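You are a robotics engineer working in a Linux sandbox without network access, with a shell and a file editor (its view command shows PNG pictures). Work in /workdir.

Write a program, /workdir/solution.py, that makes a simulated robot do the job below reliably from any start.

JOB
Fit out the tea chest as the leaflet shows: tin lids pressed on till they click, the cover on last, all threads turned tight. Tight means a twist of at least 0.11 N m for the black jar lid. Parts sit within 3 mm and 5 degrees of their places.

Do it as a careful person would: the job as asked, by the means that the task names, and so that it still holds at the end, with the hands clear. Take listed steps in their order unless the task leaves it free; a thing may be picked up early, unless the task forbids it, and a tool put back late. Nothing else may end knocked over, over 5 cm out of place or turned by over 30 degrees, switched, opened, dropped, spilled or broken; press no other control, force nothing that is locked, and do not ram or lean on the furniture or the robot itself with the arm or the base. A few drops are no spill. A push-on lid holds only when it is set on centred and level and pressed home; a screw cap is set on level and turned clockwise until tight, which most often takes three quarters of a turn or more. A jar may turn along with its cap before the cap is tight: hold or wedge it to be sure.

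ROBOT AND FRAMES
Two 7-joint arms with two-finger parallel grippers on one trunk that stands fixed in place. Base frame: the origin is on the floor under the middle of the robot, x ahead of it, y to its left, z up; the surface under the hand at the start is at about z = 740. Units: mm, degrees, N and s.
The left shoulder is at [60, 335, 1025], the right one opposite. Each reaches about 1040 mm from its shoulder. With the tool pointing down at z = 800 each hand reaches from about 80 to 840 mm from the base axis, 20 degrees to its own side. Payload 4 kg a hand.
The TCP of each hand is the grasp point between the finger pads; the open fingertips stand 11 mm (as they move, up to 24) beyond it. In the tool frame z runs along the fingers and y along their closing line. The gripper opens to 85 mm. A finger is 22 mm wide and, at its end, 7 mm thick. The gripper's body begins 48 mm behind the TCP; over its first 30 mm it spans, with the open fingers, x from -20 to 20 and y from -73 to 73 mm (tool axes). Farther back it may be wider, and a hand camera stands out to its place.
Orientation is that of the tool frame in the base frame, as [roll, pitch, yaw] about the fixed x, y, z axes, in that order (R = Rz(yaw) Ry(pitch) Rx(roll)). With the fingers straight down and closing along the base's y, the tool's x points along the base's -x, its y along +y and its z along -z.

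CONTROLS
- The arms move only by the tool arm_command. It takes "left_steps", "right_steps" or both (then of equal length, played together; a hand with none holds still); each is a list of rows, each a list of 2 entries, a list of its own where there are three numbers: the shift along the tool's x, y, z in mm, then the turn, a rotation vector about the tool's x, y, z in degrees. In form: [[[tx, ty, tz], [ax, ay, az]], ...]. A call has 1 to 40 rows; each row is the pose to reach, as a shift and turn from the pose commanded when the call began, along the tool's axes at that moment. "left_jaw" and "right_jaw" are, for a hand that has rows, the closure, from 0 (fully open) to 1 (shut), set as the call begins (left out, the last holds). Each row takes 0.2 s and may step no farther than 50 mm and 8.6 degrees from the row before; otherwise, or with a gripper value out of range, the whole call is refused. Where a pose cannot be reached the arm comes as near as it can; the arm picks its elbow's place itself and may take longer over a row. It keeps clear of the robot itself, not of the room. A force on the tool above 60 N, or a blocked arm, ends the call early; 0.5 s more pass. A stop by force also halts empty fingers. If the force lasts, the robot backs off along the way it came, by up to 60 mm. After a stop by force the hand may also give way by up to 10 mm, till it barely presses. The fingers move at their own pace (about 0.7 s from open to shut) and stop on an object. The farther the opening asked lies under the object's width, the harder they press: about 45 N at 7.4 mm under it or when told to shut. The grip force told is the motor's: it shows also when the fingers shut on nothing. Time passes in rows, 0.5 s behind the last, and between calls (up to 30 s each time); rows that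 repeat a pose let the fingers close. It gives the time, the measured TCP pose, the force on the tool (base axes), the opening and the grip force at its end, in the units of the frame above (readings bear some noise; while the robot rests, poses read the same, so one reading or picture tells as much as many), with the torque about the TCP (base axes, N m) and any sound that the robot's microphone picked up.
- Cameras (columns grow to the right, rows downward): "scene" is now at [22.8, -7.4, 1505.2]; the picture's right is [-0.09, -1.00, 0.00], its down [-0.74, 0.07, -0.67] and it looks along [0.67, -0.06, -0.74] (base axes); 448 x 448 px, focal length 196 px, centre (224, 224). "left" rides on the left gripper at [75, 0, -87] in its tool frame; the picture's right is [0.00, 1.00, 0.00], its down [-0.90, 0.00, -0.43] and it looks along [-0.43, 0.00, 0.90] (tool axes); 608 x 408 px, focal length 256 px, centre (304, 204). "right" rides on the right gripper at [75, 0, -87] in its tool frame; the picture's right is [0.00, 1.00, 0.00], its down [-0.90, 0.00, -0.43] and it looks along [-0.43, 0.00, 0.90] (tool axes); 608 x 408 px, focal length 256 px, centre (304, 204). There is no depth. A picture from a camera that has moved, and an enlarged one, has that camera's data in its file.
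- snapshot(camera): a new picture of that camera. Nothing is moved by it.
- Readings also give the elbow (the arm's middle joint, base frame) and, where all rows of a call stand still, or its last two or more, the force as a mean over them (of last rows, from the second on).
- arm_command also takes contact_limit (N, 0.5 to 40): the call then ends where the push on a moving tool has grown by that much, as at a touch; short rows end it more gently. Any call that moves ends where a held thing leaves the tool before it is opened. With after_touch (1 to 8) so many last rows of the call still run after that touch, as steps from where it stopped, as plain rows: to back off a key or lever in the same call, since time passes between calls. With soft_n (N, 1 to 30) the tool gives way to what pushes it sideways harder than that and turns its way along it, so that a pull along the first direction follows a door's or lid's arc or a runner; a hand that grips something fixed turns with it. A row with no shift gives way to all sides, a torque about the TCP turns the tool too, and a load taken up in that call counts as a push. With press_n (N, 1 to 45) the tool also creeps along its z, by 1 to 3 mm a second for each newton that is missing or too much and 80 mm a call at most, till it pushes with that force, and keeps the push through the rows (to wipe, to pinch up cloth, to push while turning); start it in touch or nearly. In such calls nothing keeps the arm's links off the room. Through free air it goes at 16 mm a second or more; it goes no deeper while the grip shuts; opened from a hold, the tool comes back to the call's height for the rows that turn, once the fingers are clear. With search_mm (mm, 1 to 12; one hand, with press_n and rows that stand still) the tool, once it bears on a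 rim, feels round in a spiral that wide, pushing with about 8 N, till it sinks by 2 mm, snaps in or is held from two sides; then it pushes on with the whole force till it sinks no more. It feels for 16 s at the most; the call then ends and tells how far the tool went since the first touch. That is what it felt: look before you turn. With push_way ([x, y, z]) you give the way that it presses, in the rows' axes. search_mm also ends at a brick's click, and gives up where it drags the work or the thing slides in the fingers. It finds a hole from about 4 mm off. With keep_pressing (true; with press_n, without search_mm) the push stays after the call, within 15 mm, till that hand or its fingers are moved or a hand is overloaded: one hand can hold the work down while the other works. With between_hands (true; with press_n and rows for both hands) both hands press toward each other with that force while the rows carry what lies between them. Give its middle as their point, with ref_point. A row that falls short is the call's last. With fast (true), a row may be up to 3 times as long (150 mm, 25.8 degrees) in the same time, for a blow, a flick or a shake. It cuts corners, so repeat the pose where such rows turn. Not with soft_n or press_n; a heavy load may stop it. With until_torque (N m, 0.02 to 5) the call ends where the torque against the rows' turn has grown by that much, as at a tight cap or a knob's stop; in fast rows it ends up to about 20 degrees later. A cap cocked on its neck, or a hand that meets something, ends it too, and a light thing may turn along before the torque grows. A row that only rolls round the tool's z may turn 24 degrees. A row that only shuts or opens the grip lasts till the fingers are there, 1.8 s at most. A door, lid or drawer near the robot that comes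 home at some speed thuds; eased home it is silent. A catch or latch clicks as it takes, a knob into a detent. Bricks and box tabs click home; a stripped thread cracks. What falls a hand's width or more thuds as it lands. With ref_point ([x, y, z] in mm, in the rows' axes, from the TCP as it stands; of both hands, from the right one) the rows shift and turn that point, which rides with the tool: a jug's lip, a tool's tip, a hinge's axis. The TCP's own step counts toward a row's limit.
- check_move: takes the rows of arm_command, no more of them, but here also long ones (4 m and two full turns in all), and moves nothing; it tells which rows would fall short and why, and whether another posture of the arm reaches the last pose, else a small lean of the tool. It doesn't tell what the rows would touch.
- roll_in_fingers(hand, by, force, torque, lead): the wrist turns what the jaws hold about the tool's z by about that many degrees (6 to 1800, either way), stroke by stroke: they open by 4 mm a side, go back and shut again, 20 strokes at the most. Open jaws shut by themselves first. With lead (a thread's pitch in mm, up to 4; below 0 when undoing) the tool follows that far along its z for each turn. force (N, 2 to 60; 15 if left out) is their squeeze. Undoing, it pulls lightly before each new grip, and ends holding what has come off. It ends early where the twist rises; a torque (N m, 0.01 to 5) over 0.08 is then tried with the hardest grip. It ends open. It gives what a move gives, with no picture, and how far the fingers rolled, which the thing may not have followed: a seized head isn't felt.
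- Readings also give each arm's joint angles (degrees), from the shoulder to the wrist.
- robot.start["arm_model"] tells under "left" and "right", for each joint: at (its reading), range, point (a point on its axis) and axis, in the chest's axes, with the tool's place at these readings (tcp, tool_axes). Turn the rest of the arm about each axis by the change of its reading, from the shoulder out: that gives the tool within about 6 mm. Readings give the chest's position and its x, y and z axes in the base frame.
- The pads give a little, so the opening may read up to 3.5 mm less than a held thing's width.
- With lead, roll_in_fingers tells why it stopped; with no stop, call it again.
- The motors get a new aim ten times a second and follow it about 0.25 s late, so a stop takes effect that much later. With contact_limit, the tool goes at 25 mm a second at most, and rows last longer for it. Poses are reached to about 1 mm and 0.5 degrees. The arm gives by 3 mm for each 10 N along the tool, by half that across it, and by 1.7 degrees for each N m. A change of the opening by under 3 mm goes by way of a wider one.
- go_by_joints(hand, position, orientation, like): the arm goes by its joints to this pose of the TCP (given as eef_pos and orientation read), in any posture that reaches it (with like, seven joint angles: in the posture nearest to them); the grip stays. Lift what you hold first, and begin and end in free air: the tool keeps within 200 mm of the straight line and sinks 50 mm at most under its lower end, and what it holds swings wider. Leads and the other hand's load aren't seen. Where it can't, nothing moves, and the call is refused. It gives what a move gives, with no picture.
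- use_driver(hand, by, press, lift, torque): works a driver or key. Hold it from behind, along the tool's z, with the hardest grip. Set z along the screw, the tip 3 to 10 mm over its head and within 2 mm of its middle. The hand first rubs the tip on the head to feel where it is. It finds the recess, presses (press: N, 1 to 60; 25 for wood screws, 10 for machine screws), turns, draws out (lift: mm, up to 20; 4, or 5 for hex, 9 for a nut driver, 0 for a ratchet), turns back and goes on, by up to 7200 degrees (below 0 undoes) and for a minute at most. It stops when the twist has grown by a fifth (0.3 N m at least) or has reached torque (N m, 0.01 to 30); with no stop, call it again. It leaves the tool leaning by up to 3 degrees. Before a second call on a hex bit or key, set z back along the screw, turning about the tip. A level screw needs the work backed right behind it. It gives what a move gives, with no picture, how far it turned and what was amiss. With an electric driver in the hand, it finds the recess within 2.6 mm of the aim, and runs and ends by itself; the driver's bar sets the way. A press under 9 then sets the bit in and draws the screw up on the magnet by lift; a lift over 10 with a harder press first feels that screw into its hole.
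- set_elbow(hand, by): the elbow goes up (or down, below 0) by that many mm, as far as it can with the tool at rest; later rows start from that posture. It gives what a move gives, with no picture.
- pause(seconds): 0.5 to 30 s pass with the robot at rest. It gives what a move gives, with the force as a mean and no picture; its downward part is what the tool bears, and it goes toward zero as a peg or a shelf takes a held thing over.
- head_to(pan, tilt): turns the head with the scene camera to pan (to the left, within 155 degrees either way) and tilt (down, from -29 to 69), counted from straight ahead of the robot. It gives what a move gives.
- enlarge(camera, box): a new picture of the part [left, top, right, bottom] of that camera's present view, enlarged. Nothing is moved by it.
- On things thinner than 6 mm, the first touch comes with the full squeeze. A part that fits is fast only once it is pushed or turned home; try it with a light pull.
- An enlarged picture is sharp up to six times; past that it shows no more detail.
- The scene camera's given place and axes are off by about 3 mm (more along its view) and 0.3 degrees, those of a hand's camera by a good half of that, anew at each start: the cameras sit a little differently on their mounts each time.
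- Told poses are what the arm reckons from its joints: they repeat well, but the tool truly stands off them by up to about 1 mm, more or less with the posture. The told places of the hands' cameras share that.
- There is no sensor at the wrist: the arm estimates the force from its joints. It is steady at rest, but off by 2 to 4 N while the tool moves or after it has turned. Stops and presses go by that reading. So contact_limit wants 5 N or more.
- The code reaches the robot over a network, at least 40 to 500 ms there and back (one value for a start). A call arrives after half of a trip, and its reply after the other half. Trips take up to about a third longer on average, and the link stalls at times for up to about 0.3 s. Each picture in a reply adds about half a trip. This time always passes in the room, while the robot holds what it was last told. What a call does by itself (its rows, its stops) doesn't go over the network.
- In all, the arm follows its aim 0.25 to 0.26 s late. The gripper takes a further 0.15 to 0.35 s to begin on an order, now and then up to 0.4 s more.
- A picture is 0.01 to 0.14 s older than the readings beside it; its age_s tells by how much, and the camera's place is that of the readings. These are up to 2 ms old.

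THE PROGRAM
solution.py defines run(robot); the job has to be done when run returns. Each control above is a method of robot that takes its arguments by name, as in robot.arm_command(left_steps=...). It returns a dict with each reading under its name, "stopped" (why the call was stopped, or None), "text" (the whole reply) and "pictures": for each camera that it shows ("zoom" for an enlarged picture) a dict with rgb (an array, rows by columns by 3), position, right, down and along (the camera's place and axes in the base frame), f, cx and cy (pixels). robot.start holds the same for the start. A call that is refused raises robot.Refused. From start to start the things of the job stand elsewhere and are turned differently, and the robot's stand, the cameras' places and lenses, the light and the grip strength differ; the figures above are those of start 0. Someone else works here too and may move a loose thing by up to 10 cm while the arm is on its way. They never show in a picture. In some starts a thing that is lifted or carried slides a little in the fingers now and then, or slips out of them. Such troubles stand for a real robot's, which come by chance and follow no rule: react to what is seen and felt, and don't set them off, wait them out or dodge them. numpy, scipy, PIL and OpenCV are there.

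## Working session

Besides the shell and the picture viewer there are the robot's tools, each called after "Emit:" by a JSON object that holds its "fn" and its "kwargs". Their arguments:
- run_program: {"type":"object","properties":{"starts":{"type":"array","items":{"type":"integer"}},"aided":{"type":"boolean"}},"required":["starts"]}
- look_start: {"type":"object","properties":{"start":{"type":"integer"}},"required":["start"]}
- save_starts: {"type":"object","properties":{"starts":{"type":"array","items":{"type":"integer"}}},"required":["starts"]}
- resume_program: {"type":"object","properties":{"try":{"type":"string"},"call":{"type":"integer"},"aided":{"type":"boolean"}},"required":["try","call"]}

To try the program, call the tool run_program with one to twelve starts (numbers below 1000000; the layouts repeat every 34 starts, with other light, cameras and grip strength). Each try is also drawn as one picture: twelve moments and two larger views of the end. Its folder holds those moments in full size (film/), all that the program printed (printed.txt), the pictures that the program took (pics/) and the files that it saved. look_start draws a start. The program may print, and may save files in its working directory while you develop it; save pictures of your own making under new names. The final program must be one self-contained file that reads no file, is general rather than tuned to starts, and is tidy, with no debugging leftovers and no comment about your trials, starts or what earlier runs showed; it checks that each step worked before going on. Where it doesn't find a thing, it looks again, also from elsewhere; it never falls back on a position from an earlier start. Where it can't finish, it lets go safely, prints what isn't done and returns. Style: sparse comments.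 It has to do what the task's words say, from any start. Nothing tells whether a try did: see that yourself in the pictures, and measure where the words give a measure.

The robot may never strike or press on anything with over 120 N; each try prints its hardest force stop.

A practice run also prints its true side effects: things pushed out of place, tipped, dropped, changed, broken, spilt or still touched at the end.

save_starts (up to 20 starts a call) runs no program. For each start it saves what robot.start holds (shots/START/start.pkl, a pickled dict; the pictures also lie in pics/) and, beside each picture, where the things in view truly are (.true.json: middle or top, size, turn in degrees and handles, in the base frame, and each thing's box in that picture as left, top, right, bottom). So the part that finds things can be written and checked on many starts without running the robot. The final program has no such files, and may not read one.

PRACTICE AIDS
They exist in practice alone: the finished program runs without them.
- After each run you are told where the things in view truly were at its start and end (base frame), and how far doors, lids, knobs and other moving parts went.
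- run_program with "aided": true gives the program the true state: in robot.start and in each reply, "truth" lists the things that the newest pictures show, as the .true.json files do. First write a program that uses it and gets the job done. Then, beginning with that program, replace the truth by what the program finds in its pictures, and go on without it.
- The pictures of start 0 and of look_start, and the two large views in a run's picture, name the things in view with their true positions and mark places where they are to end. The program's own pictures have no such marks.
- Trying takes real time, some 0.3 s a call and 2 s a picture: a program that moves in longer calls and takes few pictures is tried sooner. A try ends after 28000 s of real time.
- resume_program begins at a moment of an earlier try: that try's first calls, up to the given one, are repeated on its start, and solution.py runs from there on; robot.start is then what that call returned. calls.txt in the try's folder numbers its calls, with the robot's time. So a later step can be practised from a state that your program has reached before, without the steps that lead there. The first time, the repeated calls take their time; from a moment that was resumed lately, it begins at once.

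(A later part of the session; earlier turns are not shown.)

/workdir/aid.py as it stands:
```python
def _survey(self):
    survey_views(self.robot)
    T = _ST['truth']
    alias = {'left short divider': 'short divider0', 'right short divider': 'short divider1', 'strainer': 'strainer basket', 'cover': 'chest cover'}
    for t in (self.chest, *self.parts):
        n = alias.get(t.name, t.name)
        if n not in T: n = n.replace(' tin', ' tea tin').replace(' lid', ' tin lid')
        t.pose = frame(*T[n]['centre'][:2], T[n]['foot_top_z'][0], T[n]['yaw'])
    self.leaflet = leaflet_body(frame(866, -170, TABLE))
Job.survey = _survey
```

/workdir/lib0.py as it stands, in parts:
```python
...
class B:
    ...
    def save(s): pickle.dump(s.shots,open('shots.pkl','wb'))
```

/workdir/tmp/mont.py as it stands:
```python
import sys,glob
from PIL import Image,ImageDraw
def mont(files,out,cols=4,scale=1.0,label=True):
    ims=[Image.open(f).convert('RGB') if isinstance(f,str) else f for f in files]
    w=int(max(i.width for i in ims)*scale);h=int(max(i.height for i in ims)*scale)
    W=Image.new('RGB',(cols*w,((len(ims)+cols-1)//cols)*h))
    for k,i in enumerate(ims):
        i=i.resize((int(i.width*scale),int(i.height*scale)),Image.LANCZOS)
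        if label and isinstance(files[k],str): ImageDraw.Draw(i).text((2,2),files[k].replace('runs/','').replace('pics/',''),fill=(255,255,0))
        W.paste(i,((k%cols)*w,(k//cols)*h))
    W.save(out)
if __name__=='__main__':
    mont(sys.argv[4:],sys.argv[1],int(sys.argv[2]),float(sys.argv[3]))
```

```bash
cd /workdir; wc -l runs/006*/log.txt; cut -c1-220 runs/006*/log.txt | head -48; grep -E "^[A-Z]" runs/006*/log.txt
```

```text
19 runs/006_start4/log.txt
    fit0 p-1 fingers d [-1.55, 0.94, 0.3, -0.0, 0.0, 0.0] at [-1.0, -1.6, -0.1] 0.0 share 0.97 n 72  0.0s
    fit1 p-1 fingers d [-0.3, -0.89, 3.73, 0.0, -0.0, -0.0] at [-0.8, -0.3, 3.8] -0.0 share 0.99 n 72  0.0s
  #1 t7.8 l  35  [229.9, 650.0, 1000.7] F [2.1, -2.2, 2.7] w 85.2 0.0 q [19, 104, -4, 66, 17]
  #2 t15.9 r  35  [240.4, -636.2, 999.4] F [11.0, 36.6, -5.1] w 85.2 0.0 q [1, 108, 5, 60, 10]
Traceback (most recent call last):
  File "solution.py", line 944, in run
    try: _run(_Robot(robot))
         ~~~~^^^^^^^^^^^^^^^
  File "solution.py", line 879, in run
    Job(robot).run()
    ~~~~~~~~~~~~~~^^
  File "solution.py", line 870, in run
    self.survey()
    ~~~~~~~~~~~^^
  File "solution.py", line 954, in _survey
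    t.pose = frame(*T[n]['centre'][:2], T[n]['foot_top_z'][0], T[n]['yaw'])
                    ~^^^
KeyError: 'black jar tin lid'

Traceback (most recent call last):
KeyError: 'black jar tin lid'
```

```bash
cd /workdir; python3 tmp/mont.py tmp/m.png 5 0.8 runs/006_start4/pics/00[1-9]*.png runs/006_start4/pics/01*.png; python3 -c "
from PIL import Image
a=Image.open('runs/006_start4/film.png').crop((0,600,1280,1000)); b=Image.open('tmp/m.png'); w=Image.new('RGB',(b.width,b.height+400)); w.paste(b,(0,0)); w.paste(a,(0,b.height)); w.save('tmp/m.png')"
```

```text
(no output)
```

View /workdir/tmp/m.png

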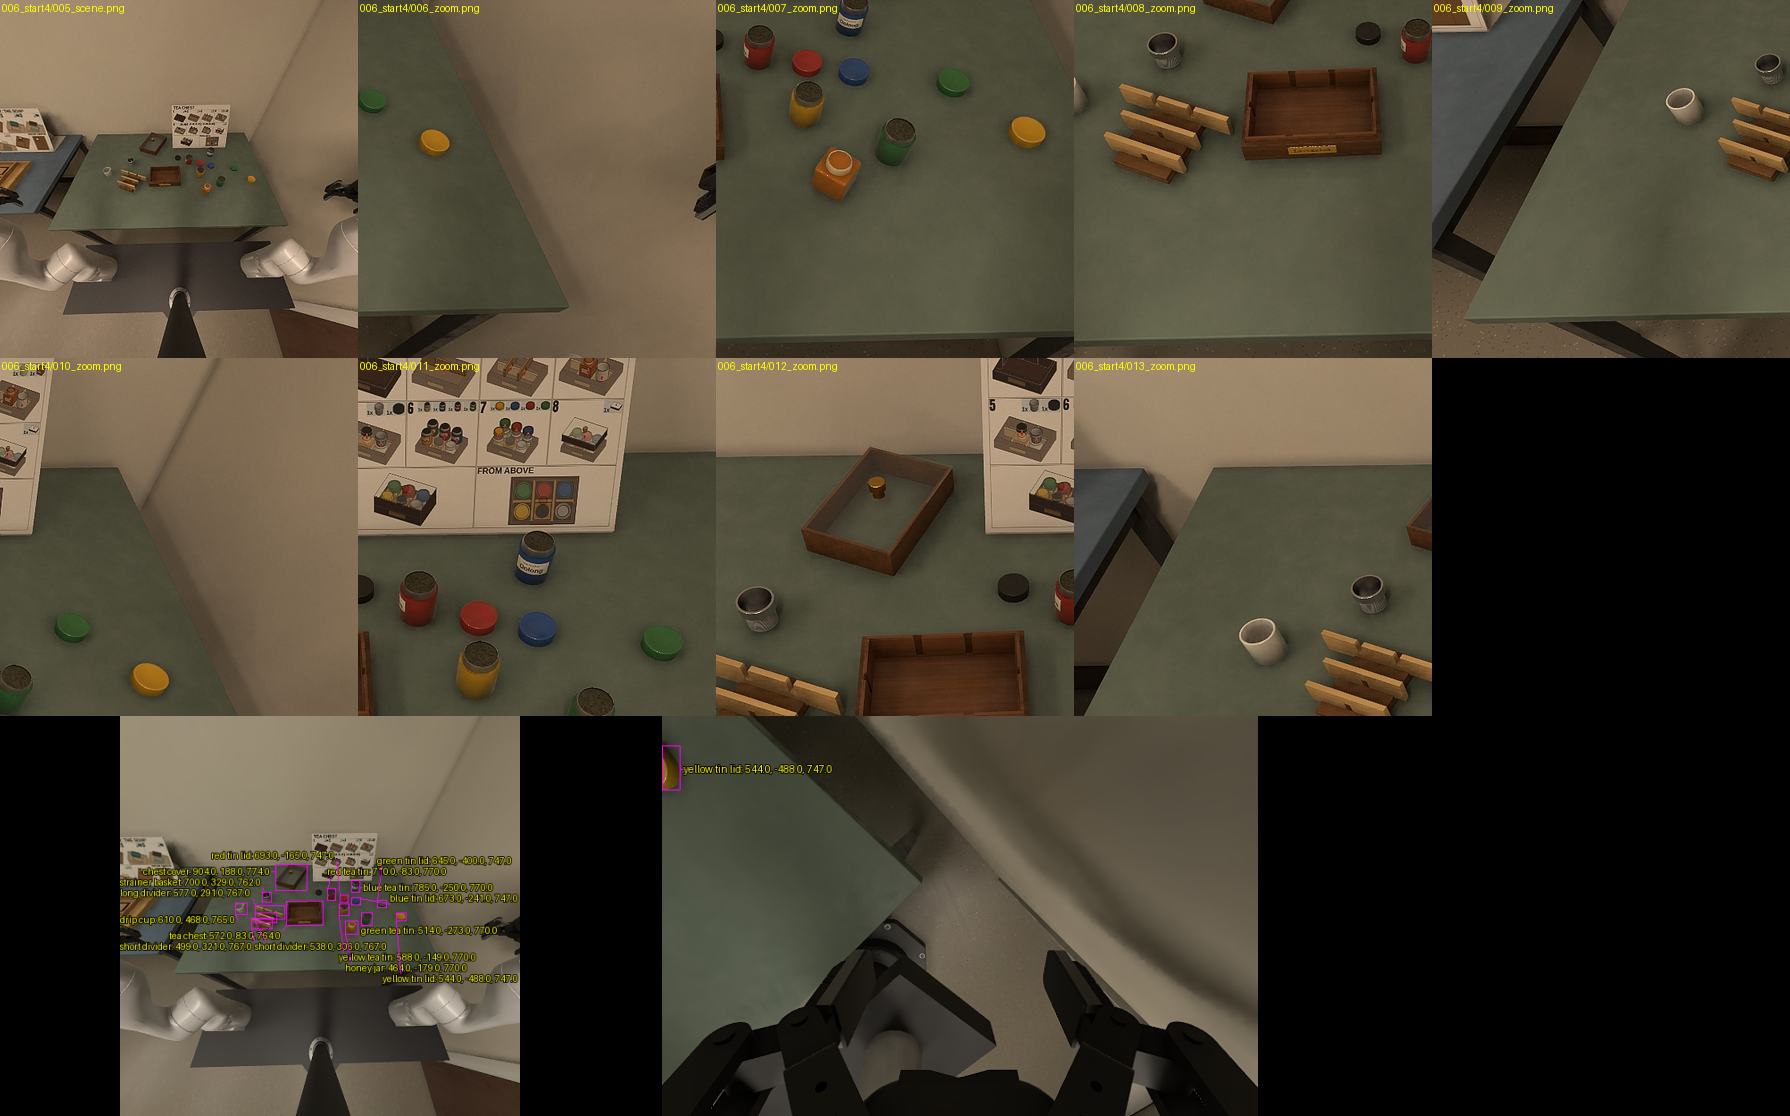

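```bash
cd /workdir && ls && ls runs && wc -l src/*.py dev.py aid.py && cat build.sh && cat src/a_geom.py src/b_parts.py
```

```text
__pycache__
aid.py
build.sh
core.py
dev.py
lib0.py
pics
runs
shots
solution.py
src
start0
tmp
002_start0
003_start1
003_start11
003_start13
003_start16
003_start19
003_start2
003_start3
003_start4
003_start5
003_start6
003_start7
003_start8
004_start4
005_start4
006_start4
  133 src/a_geom.py
  120 src/b_parts.py
  147 src/c_arm.py
  224 src/d_vision.py
   16 src/e_survey.py
   76 src/f_plan.py
  163 src/g_job.py
   67 dev.py
   10 aid.py
  956 total
#!/bin/sh
cd /workdir; cat src/*.py > core.py; cat core.py "$@" > solution.py; python3 -m py_compile solution.py && wc -l core.py
"""Fit out the tea chest as its leaflet shows.

The head camera finds the things roughly. The hand cameras then fit edge models
to each part, on the table and in the fingers, and to the place it goes to.
Lengths are in mm, angles in degrees, poses are 4 x 4 matrices.
"""
import math
from dataclasses import dataclass, field

import cv2
import numpy as np
from numpy.linalg import inv, norm
from scipy import ndimage
from scipy.spatial.transform import Rotation

TABLE = 740.0


class Trouble(Exception):
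    """A step did not go as expected."""


# ---------------------------------------------------------------- geometry

def wrap(angle, period=360):
    return (angle + period / 2) % period - period / 2


def rigid(rotation, position):
    pose = np.eye(4)
    pose[:3, :3], pose[:3, 3] = rotation, position
    return pose


def frame(x=0.0, y=0.0, z=0.0, yaw=0.0):
    c, s = math.cos(math.radians(yaw)), math.sin(math.radians(yaw))
    return rigid([[c, -s, 0], [s, c, 0], [0, 0, 1]], [x, y, z])


def twist(motion):
    """The pose for a shift and a rotation vector."""
    return rigid(Rotation.from_rotvec(motion[3:], degrees=True).as_matrix(), motion[:3])


def untwist(pose):
    return np.r_[pose[:3, 3], Rotation.from_matrix(pose[:3, :3]).as_rotvec(degrees=True)]


def apply(pose, points):
    return np.asarray(points, float) @ pose[:3, :3].T + pose[:3, 3]


def raised(pose, height):
    return frame(z=height) @ pose


def heading(pose):
    return math.degrees(math.atan2(pose[1, 0] - pose[0, 1], pose[0, 0] + pose[1, 1]))


def bearing(vector):
    return math.degrees(math.atan2(vector[1], vector[0]))


def slant(pose):
    return math.degrees(math.acos(min(1.0, abs(pose[2, 2]))))


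def apart(a, b):
    return norm(a[:2, 3] - b[:2, 3])


def unit(vectors):
    return vectors / (norm(vectors, axis=-1, keepdims=True) + 1e-12)


def grid(*axes):
    return np.stack(np.meshgrid(*axes, indexing='ij'), -1).reshape(-1, len(axes)).astype(float)


def circle(radius, z, count=72):
    angles = np.linspace(0, 2 * np.pi, count, endpoint=False)
    return np.c_[radius * np.cos(angles), radius * np.sin(angles), np.full(count, z)]


def oblong(a, b, z, radius=0.0):
    """The outline of a rectangle with half sides a, b and round corners, anticlockwise."""
    corners = np.array([[1, 1, 0], [-1, 1, 0], [-1, -1, 0], [1, -1, 0]]) * [a - radius, b - radius, 0]
    each = 6 if radius else 1
    return np.repeat(corners, each, 0) + apply(frame(yaw=45 / each), circle(radius, z, 4 * each))


@dataclass(frozen=True)
class Block:
    """An upright prism over a rounded rectangle with half sides a, b."""
    a: float
    b: float
    low: float
    high: float
    radius: float = 0.0
    x: float = 0.0
    y: float = 0.0

    def distance(self, points):
        u = abs(points[..., 0] - self.x) - self.a + self.radius
        v = abs(points[..., 1] - self.y) - self.b + self.radius
        side = np.hypot(u.clip(0), v.clip(0)) + np.maximum(u, v).clip(None, 0) - self.radius
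        end = np.maximum(self.low - points[..., 2], points[..., 2] - self.high)
        return np.hypot(side.clip(0), end.clip(0)) + np.maximum(side, end).clip(None, 0)

    def skin(self):
        outline = oblong(self.a, self.b, 0, self.radius)[::2 if self.radius else 1]
        if not self.radius:
            steps = np.linspace(0, 1, 2 + int(max(self.a, self.b) / 15), endpoint=False)
            outline = np.concatenate([outline + (np.roll(outline, 1, 0) - outline) * s for s in steps])
        levels = np.linspace(self.low, self.high, 2 + int((self.high - self.low) / 30))
        return np.concatenate([outline + [self.x, self.y, z] for z in levels])


def drum(radius, low, high):
    return Block(radius, radius, low, high, radius)


def distance(bodies, points):
    """How far each point is from the nearest of the bodies, given as (pose, blocks)."""
    least = np.full(points.shape[:-1], 999.0)
    for pose, blocks in bodies:
        local = apply(inv(pose), points)
        for block in blocks:
            least = np.minimum(least, block.distance(local))
    return least


# ---------------------------------------------------------------- the parts
# A part's frame has its origin under its middle; labels and the chest's plate face -y.

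# How red, green and blue change across an edge, from its outside to its inside.
ANY = (0, 0, 0)
BRIGHTER = (.33, .33, .33)
DARKER = (-.33, -.33, -.33)
REDDER = (1, -.6, -.4)
PALE_WOOD = (.7, .5, -.3)
HONEY = (.5, 0, -1)
HUES = {'yellow': (.7, .5, -.9), 'blue': (-.8, -.2, 1), 'red': REDDER, 'green': (-.8, 1.2, -.4)}


@dataclass(frozen=True, eq=False)
class Shape:
    blocks: tuple
    loops: tuple = ()       # sharp edges, as (closed polyline, contrast)
    hull: tuple = ()        # (points, contrast) of a convex silhouette
    period: float = 0       # the turn that leaves it looking the same; 0 if any does
    width: float = 0        # between the fingers
    grip: tuple = (0, 0)    # the band of heights that the pads cover
    sides: tuple = tuple(range(0, 360, 15))
    offsets: tuple = (0,)

    @property
    def height(self):
        return max(block.high for block in self.blocks)

    @property
    def radius(self):
        return max(math.hypot(abs(b.x) + b.a - b.radius, abs(b.y) + b.b - b.radius) + b.radius
                   for b in self.blocks)


def lid_shape(hue):
    outline = np.r_[circle(25.5, 0.3), circle(25.5, 13), circle(24.9, 14.4), circle(23.5, 15)]
    return Shape((drum(25.5, 0, 15),), hull=(outline, hue), width=51, grip=(3, 14))


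CHEST = Shape(
    (Block(101, 70, 0, 10), Block(101, 6, 0, 40, y=64), Block(101, 6, 0, 40, y=-64),
     Block(6, 70, 0, 40, x=95), Block(6, 70, 0, 40, x=-95), Block(94, 2, 0, 48, y=60.5),
     Block(94, 2, 0, 48, y=-60.5), Block(2, 63, 0, 48, x=91.5), Block(2, 63, 0, 48, x=-91.5)),
    hull=(np.r_[oblong(101, 70, 0), oblong(101, 70, 40), oblong(95, 64, 46), oblong(93.7, 62.7, 48)], REDDER),
    period=180)
LONG_DIVIDER = Shape(
    (Block(92, 4, 0, 38),),
    loops=((oblong(27.7, 4, 38) + [64.3, 0, 0], PALE_WOOD), (oblong(25.3, 4, 38), PALE_WOOD),
           (oblong(27.7, 4, 38) - [64.3, 0, 0], PALE_WOOD)),
    period=180, width=8, grip=(20, 38), sides=(0, 180))
SHORT_DIVIDER = Shape(
    (Block(61, 4, 0, 38),), loops=((oblong(61, 4, 38), PALE_WOOD),),
    period=180, width=8, grip=(20, 38), sides=(0, 180), offsets=(-21, 21))
JAR = Shape(
    (Block(25, 25, 0, 49, 4), drum(18, 49, 61)), loops=((circle(15.5, 61), HONEY),),
    hull=(np.r_[oblong(23, 23, 0, 3), oblong(25, 25, 3, 4), oblong(25, 25, 46, 4), oblong(23, 23, 49, 3)],
          (.7, 0, -.7)),
    period=90, width=50, grip=(40, 49), sides=(0, 90, 180, 270))
CAP = Shape(
    (drum(22, 0, 14),), loops=((circle(21.8, 13.8), ANY),),
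    hull=(np.r_[circle(22, 0), circle(21.8, 13.8)], ANY), width=44, grip=(4, 14))
CUP = Shape(
    (drum(25, 0, 50),), loops=((circle(22.1, 50), DARKER), (circle(24.8, 49.8), BRIGHTER)),
    width=50, grip=(40, 50))
STRAINER = Shape(
    (drum(20, 0, 33), drum(24.5, 33, 45)), loops=((circle(21.45, 45), ANY), (circle(24.3, 45), ANY)),
    width=49, grip=(35, 45))
TIN = Shape(
    (drum(25, 0, 50), drum(22, 50, 61)), loops=((circle(20.25, 61), DARKER),), width=50, grip=(40, 50))
COVER = Shape(
    (Block(101, 70, 0, 40), drum(11, 40, 69)), loops=((circle(10.5, 68.6), (.6, .4, -.6)),),
    hull=(np.r_[oblong(101, 70, 0), oblong(101, 70, 40)], REDDER), period=180, width=22, grip=(50, 69))

FLOOR, RIM, PITCH = 10, 48, 62


@dataclass(eq=False)
class Thing:
    name: str
    shape: Shape
    base: 'Thing' = None        # what it is put into or onto
    seat: np.ndarray = None     # its final pose in the frame of its base
    entry: float = 0            # how far over its seat it first can touch
    pose: np.ndarray = None
    front: float = 0            # doubt about the way that its label faces
    placed: bool = False
    sightings: list = field(default_factory=list)
    labelled: bool = False

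    @property
    def body(self):
        return self.pose, self.shape.blocks


def kit():
    """The chest and its parts, in the leaflet's order."""
    def cell(column, row):
        return frame(column * PITCH, row * PITCH / 2, FLOOR)

    chest = Thing('tea chest', CHEST, labelled=True)
    depth = RIM - FLOOR
    jar = Thing('honey jar', JAR, chest, cell(0, -1), depth, labelled=True)
    cup = Thing('drip cup', CUP, chest, cell(1, -1), depth)
    cells = {'yellow': cell(-1, -1), 'blue': cell(1, 1), 'red': cell(0, 1), 'green': cell(-1, 1)}
    tins = {colour: Thing(f'{colour} tin', TIN, chest, seat, depth, labelled=True)
            for colour, seat in cells.items()}
    return chest, [
        Thing('long divider', LONG_DIVIDER, chest, frame(z=FLOOR), depth),
        Thing('left short divider', SHORT_DIVIDER, chest, frame(-PITCH / 2, 0, FLOOR, 90), depth),
        Thing('right short divider', SHORT_DIVIDER, chest, frame(PITCH / 2, 0, FLOOR, 90), depth),
        jar,
        cup,
        Thing('black jar lid', CAP, jar, frame(z=49), 12),
        Thing('strainer', STRAINER, cup, frame(z=17), 33),
        *tins.values(),
        *(Thing(f'{colour} lid', lid_shape(HUES[colour]), tin, frame(z=50), 11) for colour, tin in tins.items()),
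        Thing('cover', COVER, chest, frame(z=40), 8),
    ]
```

```bash
cd /workdir && cat src/c_arm.py src/d_vision.py
```

```text
# ---------------------------------------------------------------- the arms

DOWN = np.diag([-1.0, 1, -1, 1])
UPPER_ARM, FOREARM, HAND = 420.0, 313.0, 309.5
REACH = 722.0
FULL_OPENING = 85.0


def fingertip(opening):
    """How far the fingertips stand beyond the TCP."""
    return float(np.interp(opening, [0, 20, 40, 50, 60, 72, 85], [24.3, 24.1, 22.5, 20.9, 18.7, 15.5, 11]))


def gripper(opening):
    """The hand as blocks in the tool frame."""
    tip, half = fingertip(opening), opening / 2
    blocks = [Block(20, max(half + 31, 62), -80, -48), drum(44, -330, -80), Block(22, 48, -130, -90, x=78)]
    for side in (-1, 1):
        blocks += [Block(11, 3.6, tip - 38, tip, y=side * (half + 3.6)),
                   Block(9, 5, tip - 40, tip - 8, y=side * (half + 7)),
                   Block(15, 8, tip - 52, tip - 37, y=side * (half + 7)),
                   Block(20, 19, tip - 75, tip - 47, y=side * (half + 14))]
    return blocks


def tool_pose(yaw, lean=0.0):
    """The fingers pointing down, leaning about their closing line."""
    return frame(yaw=yaw) @ twist([0, 0, 0, 0, lean, 0]) @ DOWN


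def wrist(pose):
    return pose[:3, 3] - HAND * pose[:3, 2]


def sweep(start, goal, turn, shares):
    """Poses on the way between two, the wrist going straight while the hand turns about the upright."""
    yaw = heading(start @ DOWN)
    leans = [untwist(frame(yaw=-y) @ pose @ DOWN) for y, pose in ((yaw, start), (yaw + turn, goal))]
    poses = []
    for s in shares:
        pose = frame(yaw=yaw + s * turn) @ twist(leans[0] + s * (leans[1] - leans[0])) @ DOWN
        pose[:3, 3] = wrist(start) + s * (wrist(goal) - wrist(start)) + HAND * pose[:3, 2]
        poses.append(pose)
    return poses


class Arm:
    def __init__(self, robot, side):
        self.robot, self.side = robot, side
        self.sign = 1 if side == 'left' else -1
        self.shoulder = np.array([60.0, 333.0 * self.sign, 1025.0])
        self.reply = robot.start
        self.aim = self.pose
        self.rest = frame(230, 650 * self.sign, 1000) @ tool_pose(180 + 50 * self.sign)

    def read(self, name):
        return np.array(self.reply[f'{self.side}_{name}'], float)

    @property
    def pose(self):
        rotation = Rotation.from_euler('xyz', self.read('orientation'), degrees=True)
        return rigid(rotation.as_matrix(), self.read('eef_pos'))

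    @property
    def opening(self):
        return float(self.read('width'))

    def posture(self, pose):
        """With the elbow up: the wrist's distance from the shoulder, its bend and its roll."""
        line = wrist(pose) - self.shoulder
        stretch = norm(line)
        line /= stretch
        span = min(stretch, UPPER_ARM + FOREARM)
        cos = min(1.0, max(-1.0, (FOREARM ** 2 + span ** 2 - UPPER_ARM ** 2) / (2 * FOREARM * span)))
        forearm = cos * line - math.sqrt(1 - cos ** 2) * unit([0, 0, 1] - line[2] * line)
        x, y, z = forearm @ pose[:3, :3]
        return stretch, math.degrees(math.acos(min(1.0, z))), math.degrees(math.atan2(y, x))

    def strain(self, pose):
        """A cost for coming near the arm's limits; infinite beyond them."""
        stretch, bend, roll = self.posture(pose)
        if not (290 < stretch < REACH and 14 < bend < 112 and abs(roll) < 166):
            return math.inf
        return max(0, stretch - 690) / 4 + max(0, abs(roll) - 135) / 6 + max(0, 30 - bend, bend - 100) / 3

    def winding(self, pose, roll=None):
        """The hand's yaw, counted so that the last joint can turn from any one value to any other."""
        if roll is None:
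            roll = self.posture(pose)[2]
        about = bearing(wrist(pose) - self.shoulder) + 180 + roll
        return about + wrap(heading(pose @ DOWN) - about)

    def turn_to(self, goal):
        return self.winding(goal) - self.winding(self.aim, -self.sign * self.read('joint angles')[6])

    def play(self, poses, opening=None, **options):
        """Command a run of poses. Returns whether it ran to its end."""
        if opening is not None:
            options[f'{self.side}_jaw'] = float(np.clip(1 - opening / FULL_OPENING, 0, 1))
        for first in range(0, len(poses), 40):
            batch = poses[first:first + 40]
            steps = [untwist(inv(self.aim) @ pose).reshape(2, 3).tolist() for pose in batch]
            self.reply = self.robot.arm_command(**{f'{self.side}_steps': steps}, **options)
            self.aim = batch[-1]
            cut_short = self.reply['stopped'] or 'out of reach' in self.reply['text']
            if cut_short or 'press_n' in options:
                self.aim = self.pose
            if cut_short:
                return False
        return True

    def glide(self, legs, step=42.0, dwell=0, **options):
        """Go through the (pose, turn) legs, easing in and out of each."""
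        poses, start = [], self.aim
        for goal, turn in legs:
            probe = sweep(start, goal, turn, np.linspace(0, 1, 9))
            moves = np.array([untwist(inv(a) @ b) for a, b in zip(probe, probe[1:])])
            rows = 8 * max(norm(moves[:, :3], axis=1).max() / step, norm(moves[:, 3:], axis=1).max() / 8.2)
            pace = np.r_[.3, .7, np.ones(max(0, math.ceil(rows - 2))), .7, .3] if rows > .4 else np.ones(1)
            poses += sweep(start, goal, turn, np.cumsum(pace) / pace.sum())
            start = goal
        return self.play(poses + poses[-1:] * dwell, **options)

    def reach_for(self, goal, **options):
        return self.glide([(goal, wrap(heading(goal @ DOWN) - heading(self.aim @ DOWN)))], **options)

    def move(self, goal, **options):
        if not self.reach_for(goal, **options):
            raise Trouble(f'the {self.side} arm did not get through')

    def settle(self, goal, tolerance=0.3):
        """Go to a pose, and correct the aim till the readings agree with it."""
        self.move(goal, step=15, dwell=1)
        for _ in range(3):
            error = untwist(inv(self.pose) @ goal)
            if norm(error[:3]) < tolerance and norm(error[3:]) < tolerance:
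                break
            self.move(self.aim @ twist(error), dwell=1)

    def lower(self, depth, force, step=4.0):
        """Go straight down till something is felt. Returns whether it was."""
        return not self.reach_for(raised(self.aim, -depth), step=step, contact_limit=force)

    def jaws(self, opening):
        self.play([self.aim], opening)


# ---------------------------------------------------------------- pictures and edge models

MOUNT = rigid(np.array([[0, 1, 0], [-.90259, 0, -.43051], [-.43051, 0, .90259]]).T, [75, 0, -87])


def camera_pose(picture):
    left, _, right = np.linalg.svd(np.array([picture[axis] for axis in ('right', 'down', 'along')], float).T)
    return rigid(left @ right, picture['position'])


class View:
    """A picture, its camera's pose and, for a hand camera, the hand that shows in it."""

    def __init__(self, picture, pose=None, tool=None, opening=0.0):
        self.rgb = picture['rgb']
        self.pose = camera_pose(picture) if pose is None else pose
        self.eye = self.pose[:3, 3]
        self.focal = picture['f']
        self.centre = np.array([picture['cx'], picture['cy']]) - 0.5
        self.tool = tool
        self.hand = [] if tool is None else [(tool, gripper(opening)[3:] + [Block(24, 40, -80, -46)])]

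    def project(self, points):
        local = (points - self.eye) @ self.pose[:3, :3]
        return self.centre + self.focal * local[..., :2] / local[..., 2:].clip(1)

    def colours(self, pixels):
        at = pixels.astype(np.float32)
        return cv2.remap(self.rgb.astype(np.float32), at[..., 0], at[..., 1], cv2.INTER_LINEAR,
                         borderMode=cv2.BORDER_REPLICATE)

    def frames(self, points):
        pixels = self.project(points)
        return ((pixels > 2) & (pixels < np.array(self.rgb.shape[1::-1]) - 3)).all(-1)

    def sees(self, points, bodies=()):
        rays = points[:, None] + unit(self.eye - points)[:, None] * np.arange(4, 190, 3.0)[:, None]
        return self.frames(points) & (distance([*bodies, *self.hand], rays).min(1) > 1.5)


def beads(loop, spacing):
    """Points along a closed polyline, with the direction of travel at each."""
    legs = np.roll(loop, -1, 0) - loop
    points, ways = [], []
    for corner, leg in zip(loop, legs):
        length = norm(leg)
        if length > 0.5:
            count = max(5, int(length / spacing)) if length > 6 else 1
            points += [corner + leg * (k + 1) / (count + 1) for k in range(count)]
            ways += [leg / length] * count
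    return np.array(points), np.array(ways)


def edge_model(shape, eye):
    """The edges that show from an eye given in the shape's frame: points, directions, contrasts."""
    loops = list(shape.loops)
    if shape.hull:
        points, contrast = shape.hull
        flat = (points - eye)[:, :2] / (eye - points)[:, 2:]
        loops.append((points[cv2.convexHull(np.float32(flat * 1000), returnPoints=False).ravel()], contrast))
    parts = []
    for loop, contrast in loops:
        points, ways = beads(loop, 3.0)
        parts.append(np.stack([points, ways, np.tile(contrast, (len(points), 1))]))
    return np.concatenate(parts, 1)


class Edges:
    """The edge strength in a picture, on lines across the edges of a model."""

    def __init__(self, view, points, ways, contrasts, reach):
        self.view, self.points = view, points
        self.pixels = view.project(points)
        along = unit(view.project(points + 0.1 * ways) - self.pixels)
        self.normals = np.c_[-along[:, 1], along[:, 0]]
        self.scale = view.focal / ((points - view.eye) @ view.pose[:3, 2])
        pixel = 1 / np.median(self.scale)
        self.step = max(0.5 * pixel, 0.12)
        self.count = int(reach / self.step) + 2
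        offsets = np.arange(-self.count - 6, self.count + 7) * self.step
        lines = self.pixels[:, None] + (self.normals * self.scale[:, None])[:, None] * offsets[:, None]
        profile = 12 + np.mean([view.colours(lines + k * along[:, None]) for k in range(-2, 3)], 0)
        level = ndimage.gaussian_filter1d(profile, 2.5 / self.step, axis=1, mode='nearest')
        drop = (-5 * ndimage.gaussian_filter1d(profile, 2, axis=1, order=1) / level)[:, 6:-6]
        self.strength = np.where(contrasts.any(1)[:, None], (drop * contrasts[:, None]).sum(2),
                                 0.6 * norm(drop, axis=2)).clip(0)

    def slopes(self, pivot):
        """How far each edge moves outward for each of the six motions of the pivot frame."""
        moved = [self.view.project(apply(pivot @ twist(0.1 * axis) @ inv(pivot), self.points)) for axis in np.eye(6)]
        return 10 * ((np.array(moved) - self.pixels) * self.normals).sum(2).T / self.scale[:, None]

    def support(self, shifts):
        """The share of the model that lies on edges, for each row of outward shifts."""
        votes = ndimage.maximum_filter1d(self.strength / (self.strength + 0.12), 1 + 2 * int(0.5 / self.step), 1)
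        cells = np.rint(shifts / self.step + self.count).astype(int).clip(0, 2 * self.count)
        return votes[np.arange(len(votes)), cells].mean(1)

    def nearest(self, spread):
        """The offset and the strength of the best edge close to each point."""
        offsets = np.arange(-self.count, self.count + 1) * self.step
        strength = self.strength
        peaks = (strength[:, 1:-1] >= strength[:, :-2]) & (strength[:, 1:-1] >= strength[:, 2:])
        best = 1 + (peaks * strength[:, 1:-1] / (1 + (offsets[1:-1] / spread) ** 2)).argmax(1)
        rows = np.arange(len(best))
        before, peak, after = (strength[rows, best + k] for k in (-1, 0, 1))
        fraction = (0.5 * (after - before) / (2 * peak - before - after + 1e-9)).clip(-1, 1)
        return offsets[best] + fraction * self.step, peak * peaks[rows, best - 1]


@dataclass
class Match:
    pose: np.ndarray
    share: float = 0.0      # of the edge points in sight that lie on an edge
    count: int = 0          # edge points in sight

    def __bool__(self):
        return bool(self.share > 0.55 and self.count >= 20)


def align(view, model, pose, pivot, search, doubt, bodies=()):
    """Move a model onto the edges in a view.

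    The motions are those of the pivot frame: search gives the range to be tried
    for each of the six, doubt how far each may plausibly be off.
    """
    def place(motion):
        return pivot @ twist(motion) @ inv(pivot) @ pose

    def in_sight(at):
        parts = model(apply(inv(at), view.eye))
        return parts[:, view.sees(apply(at, parts[0]), bodies)]

    def edges(at, parts, reach):
        return Edges(view, apply(at, parts[0]), parts[1] @ at[:3, :3].T, parts[2], reach)

    parts = in_sight(pose)
    if parts.shape[1] < 12:
        return Match(pose)
    slopes = edges(pose, parts, 1).slopes(pivot)
    spans = abs(slopes).max(0) * search
    trials = grid(*(np.linspace(-r, r, 1 + 2 * math.ceil(span)) for r, span in zip(search, spans)))
    wide = edges(pose, parts, (abs(slopes) @ search).max() + 1)
    votes = np.concatenate([wide.support(batch @ slopes.T) for batch in np.array_split(trials, 1 + len(trials) // 4000)])
    motion = trials[np.argmax(votes - 0.01 * norm(trials / np.maximum(search, 1), axis=1))]

    parts = in_sight(place(motion))
    if parts.shape[1] < 12:
        return Match(pose)
    stiffness = np.diag(1 / np.maximum(doubt, 1e-3) ** 2)
    grain = max(1.0, wide.step / 0.3)
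    for spread in grain * np.array([1.0, 0.6, 0.4, 0.3]):
        near = edges(place(motion), parts, 2.5 * spread)
        offsets, strength = near.nearest(2 * spread)
        slopes, change = near.slopes(pivot), np.zeros(6)
        for _ in range(4):
            misfit = offsets - slopes @ change
            weights = 6 * strength / (strength + 0.12) / (1 + (misfit / (0.6 * spread)) ** 2) ** 2
            change = np.linalg.solve(slopes.T * weights @ slopes + stiffness,
                                     slopes.T * weights @ offsets - stiffness @ motion)
        motion = motion + change
    hits = (abs(offsets - slopes @ change) < 0.5 * grain) & (strength > 0.05)
    return Match(place(motion), hits.mean(), len(hits))


def match_standing(view, shape, pose, reach, turn=0.0, bodies=(), rise=0.0):
    """Find an upright thing within reach and turn of a pose."""
    turn = turn if shape.period else 0
    return align(view, lambda eye: edge_model(shape, eye), pose, pose, np.array([reach, reach, 0, 0, 0, turn]),
                 np.array([reach, reach, rise, 0, 0, turn]), bodies)


def finger_edges(opening):
    rows = []
    for side in (-1, 1):
        inner, outer = side * opening / 2, side * (opening / 2 + 6.8)
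        rows += [([-10.6, inner, z], [0, 0, side]) for z in np.linspace(-22, 5, 14)]
        rows += [([x, inner, 11], [side, 0, 0]) for x in np.linspace(-7, 7, 10)]
        rows += [([11, outer, z], [0, 0, side]) for z in np.linspace(0, 7, 6)]
        rows += [([11, inner + side * y, 8], [0, 1, 0]) for y in np.linspace(1.9, 5.4, 6)]
    return np.array([(point, way, ANY) for point, way in rows], float).transpose(1, 0, 2)


class HandCamera:
    """Gives views that are true to the arm's readings; the open fingers show how the camera sits."""

    def __init__(self, arm):
        self.arm = arm
        picture = arm.robot.start['pictures'][arm.side]
        self.lens = picture
        self.offset = arm.pose[:3, 3] - (camera_pose(picture) @ inv(MOUNT))[:3, 3]
        self.mount, self.trust = MOUNT, 0.0
        self.calibrate(picture)

    def calibrate(self, picture):
        found = align(View(picture, MOUNT), lambda eye: finger_edges(85.2), np.eye(4), MOUNT,
                      np.array([5, 5, 9, 0, 0, 0]), np.array([3, 3, 5, 0, 0, 0]))
        if found and found.share > self.trust - 0.05:
            self.mount, self.trust = inv(found.pose) @ MOUNT, found.share

    def look(self, points=None):
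        """A view, enlarged on the points if any are given."""
        arm = self.arm
        box = None if points is None else box_round(View(self.lens, arm.pose @ self.mount), points, 3.5)
        picture = take(arm.robot, arm.side, box)
        tool = frame(*self.offset) @ camera_pose(picture) @ inv(MOUNT)
        return View(picture, tool @ self.mount, tool, arm.opening)


def box_round(view, points, zoom):
    """The part of a picture that holds the points, enlarged by zoom at the most."""
    size = np.array(view.rgb.shape[1::-1])
    pixels = view.project(points).clip(0, size)
    half = size / 2 * np.clip((np.ptp(pixels, axis=0) / size).max(), 1 / zoom, 1)
    middle = ((pixels.min(0) + pixels.max(0)) / 2).clip(half, size - half)
    return None if half[0] > 0.42 * size[0] else [int(v) for v in np.r_[middle - half, middle + half]]


def take(robot, camera, box=None):
    if box is None:
        return robot.snapshot(camera=camera)['pictures'][camera]
    return robot.enlarge(camera=camera, box=box)['pictures']['zoom']
```

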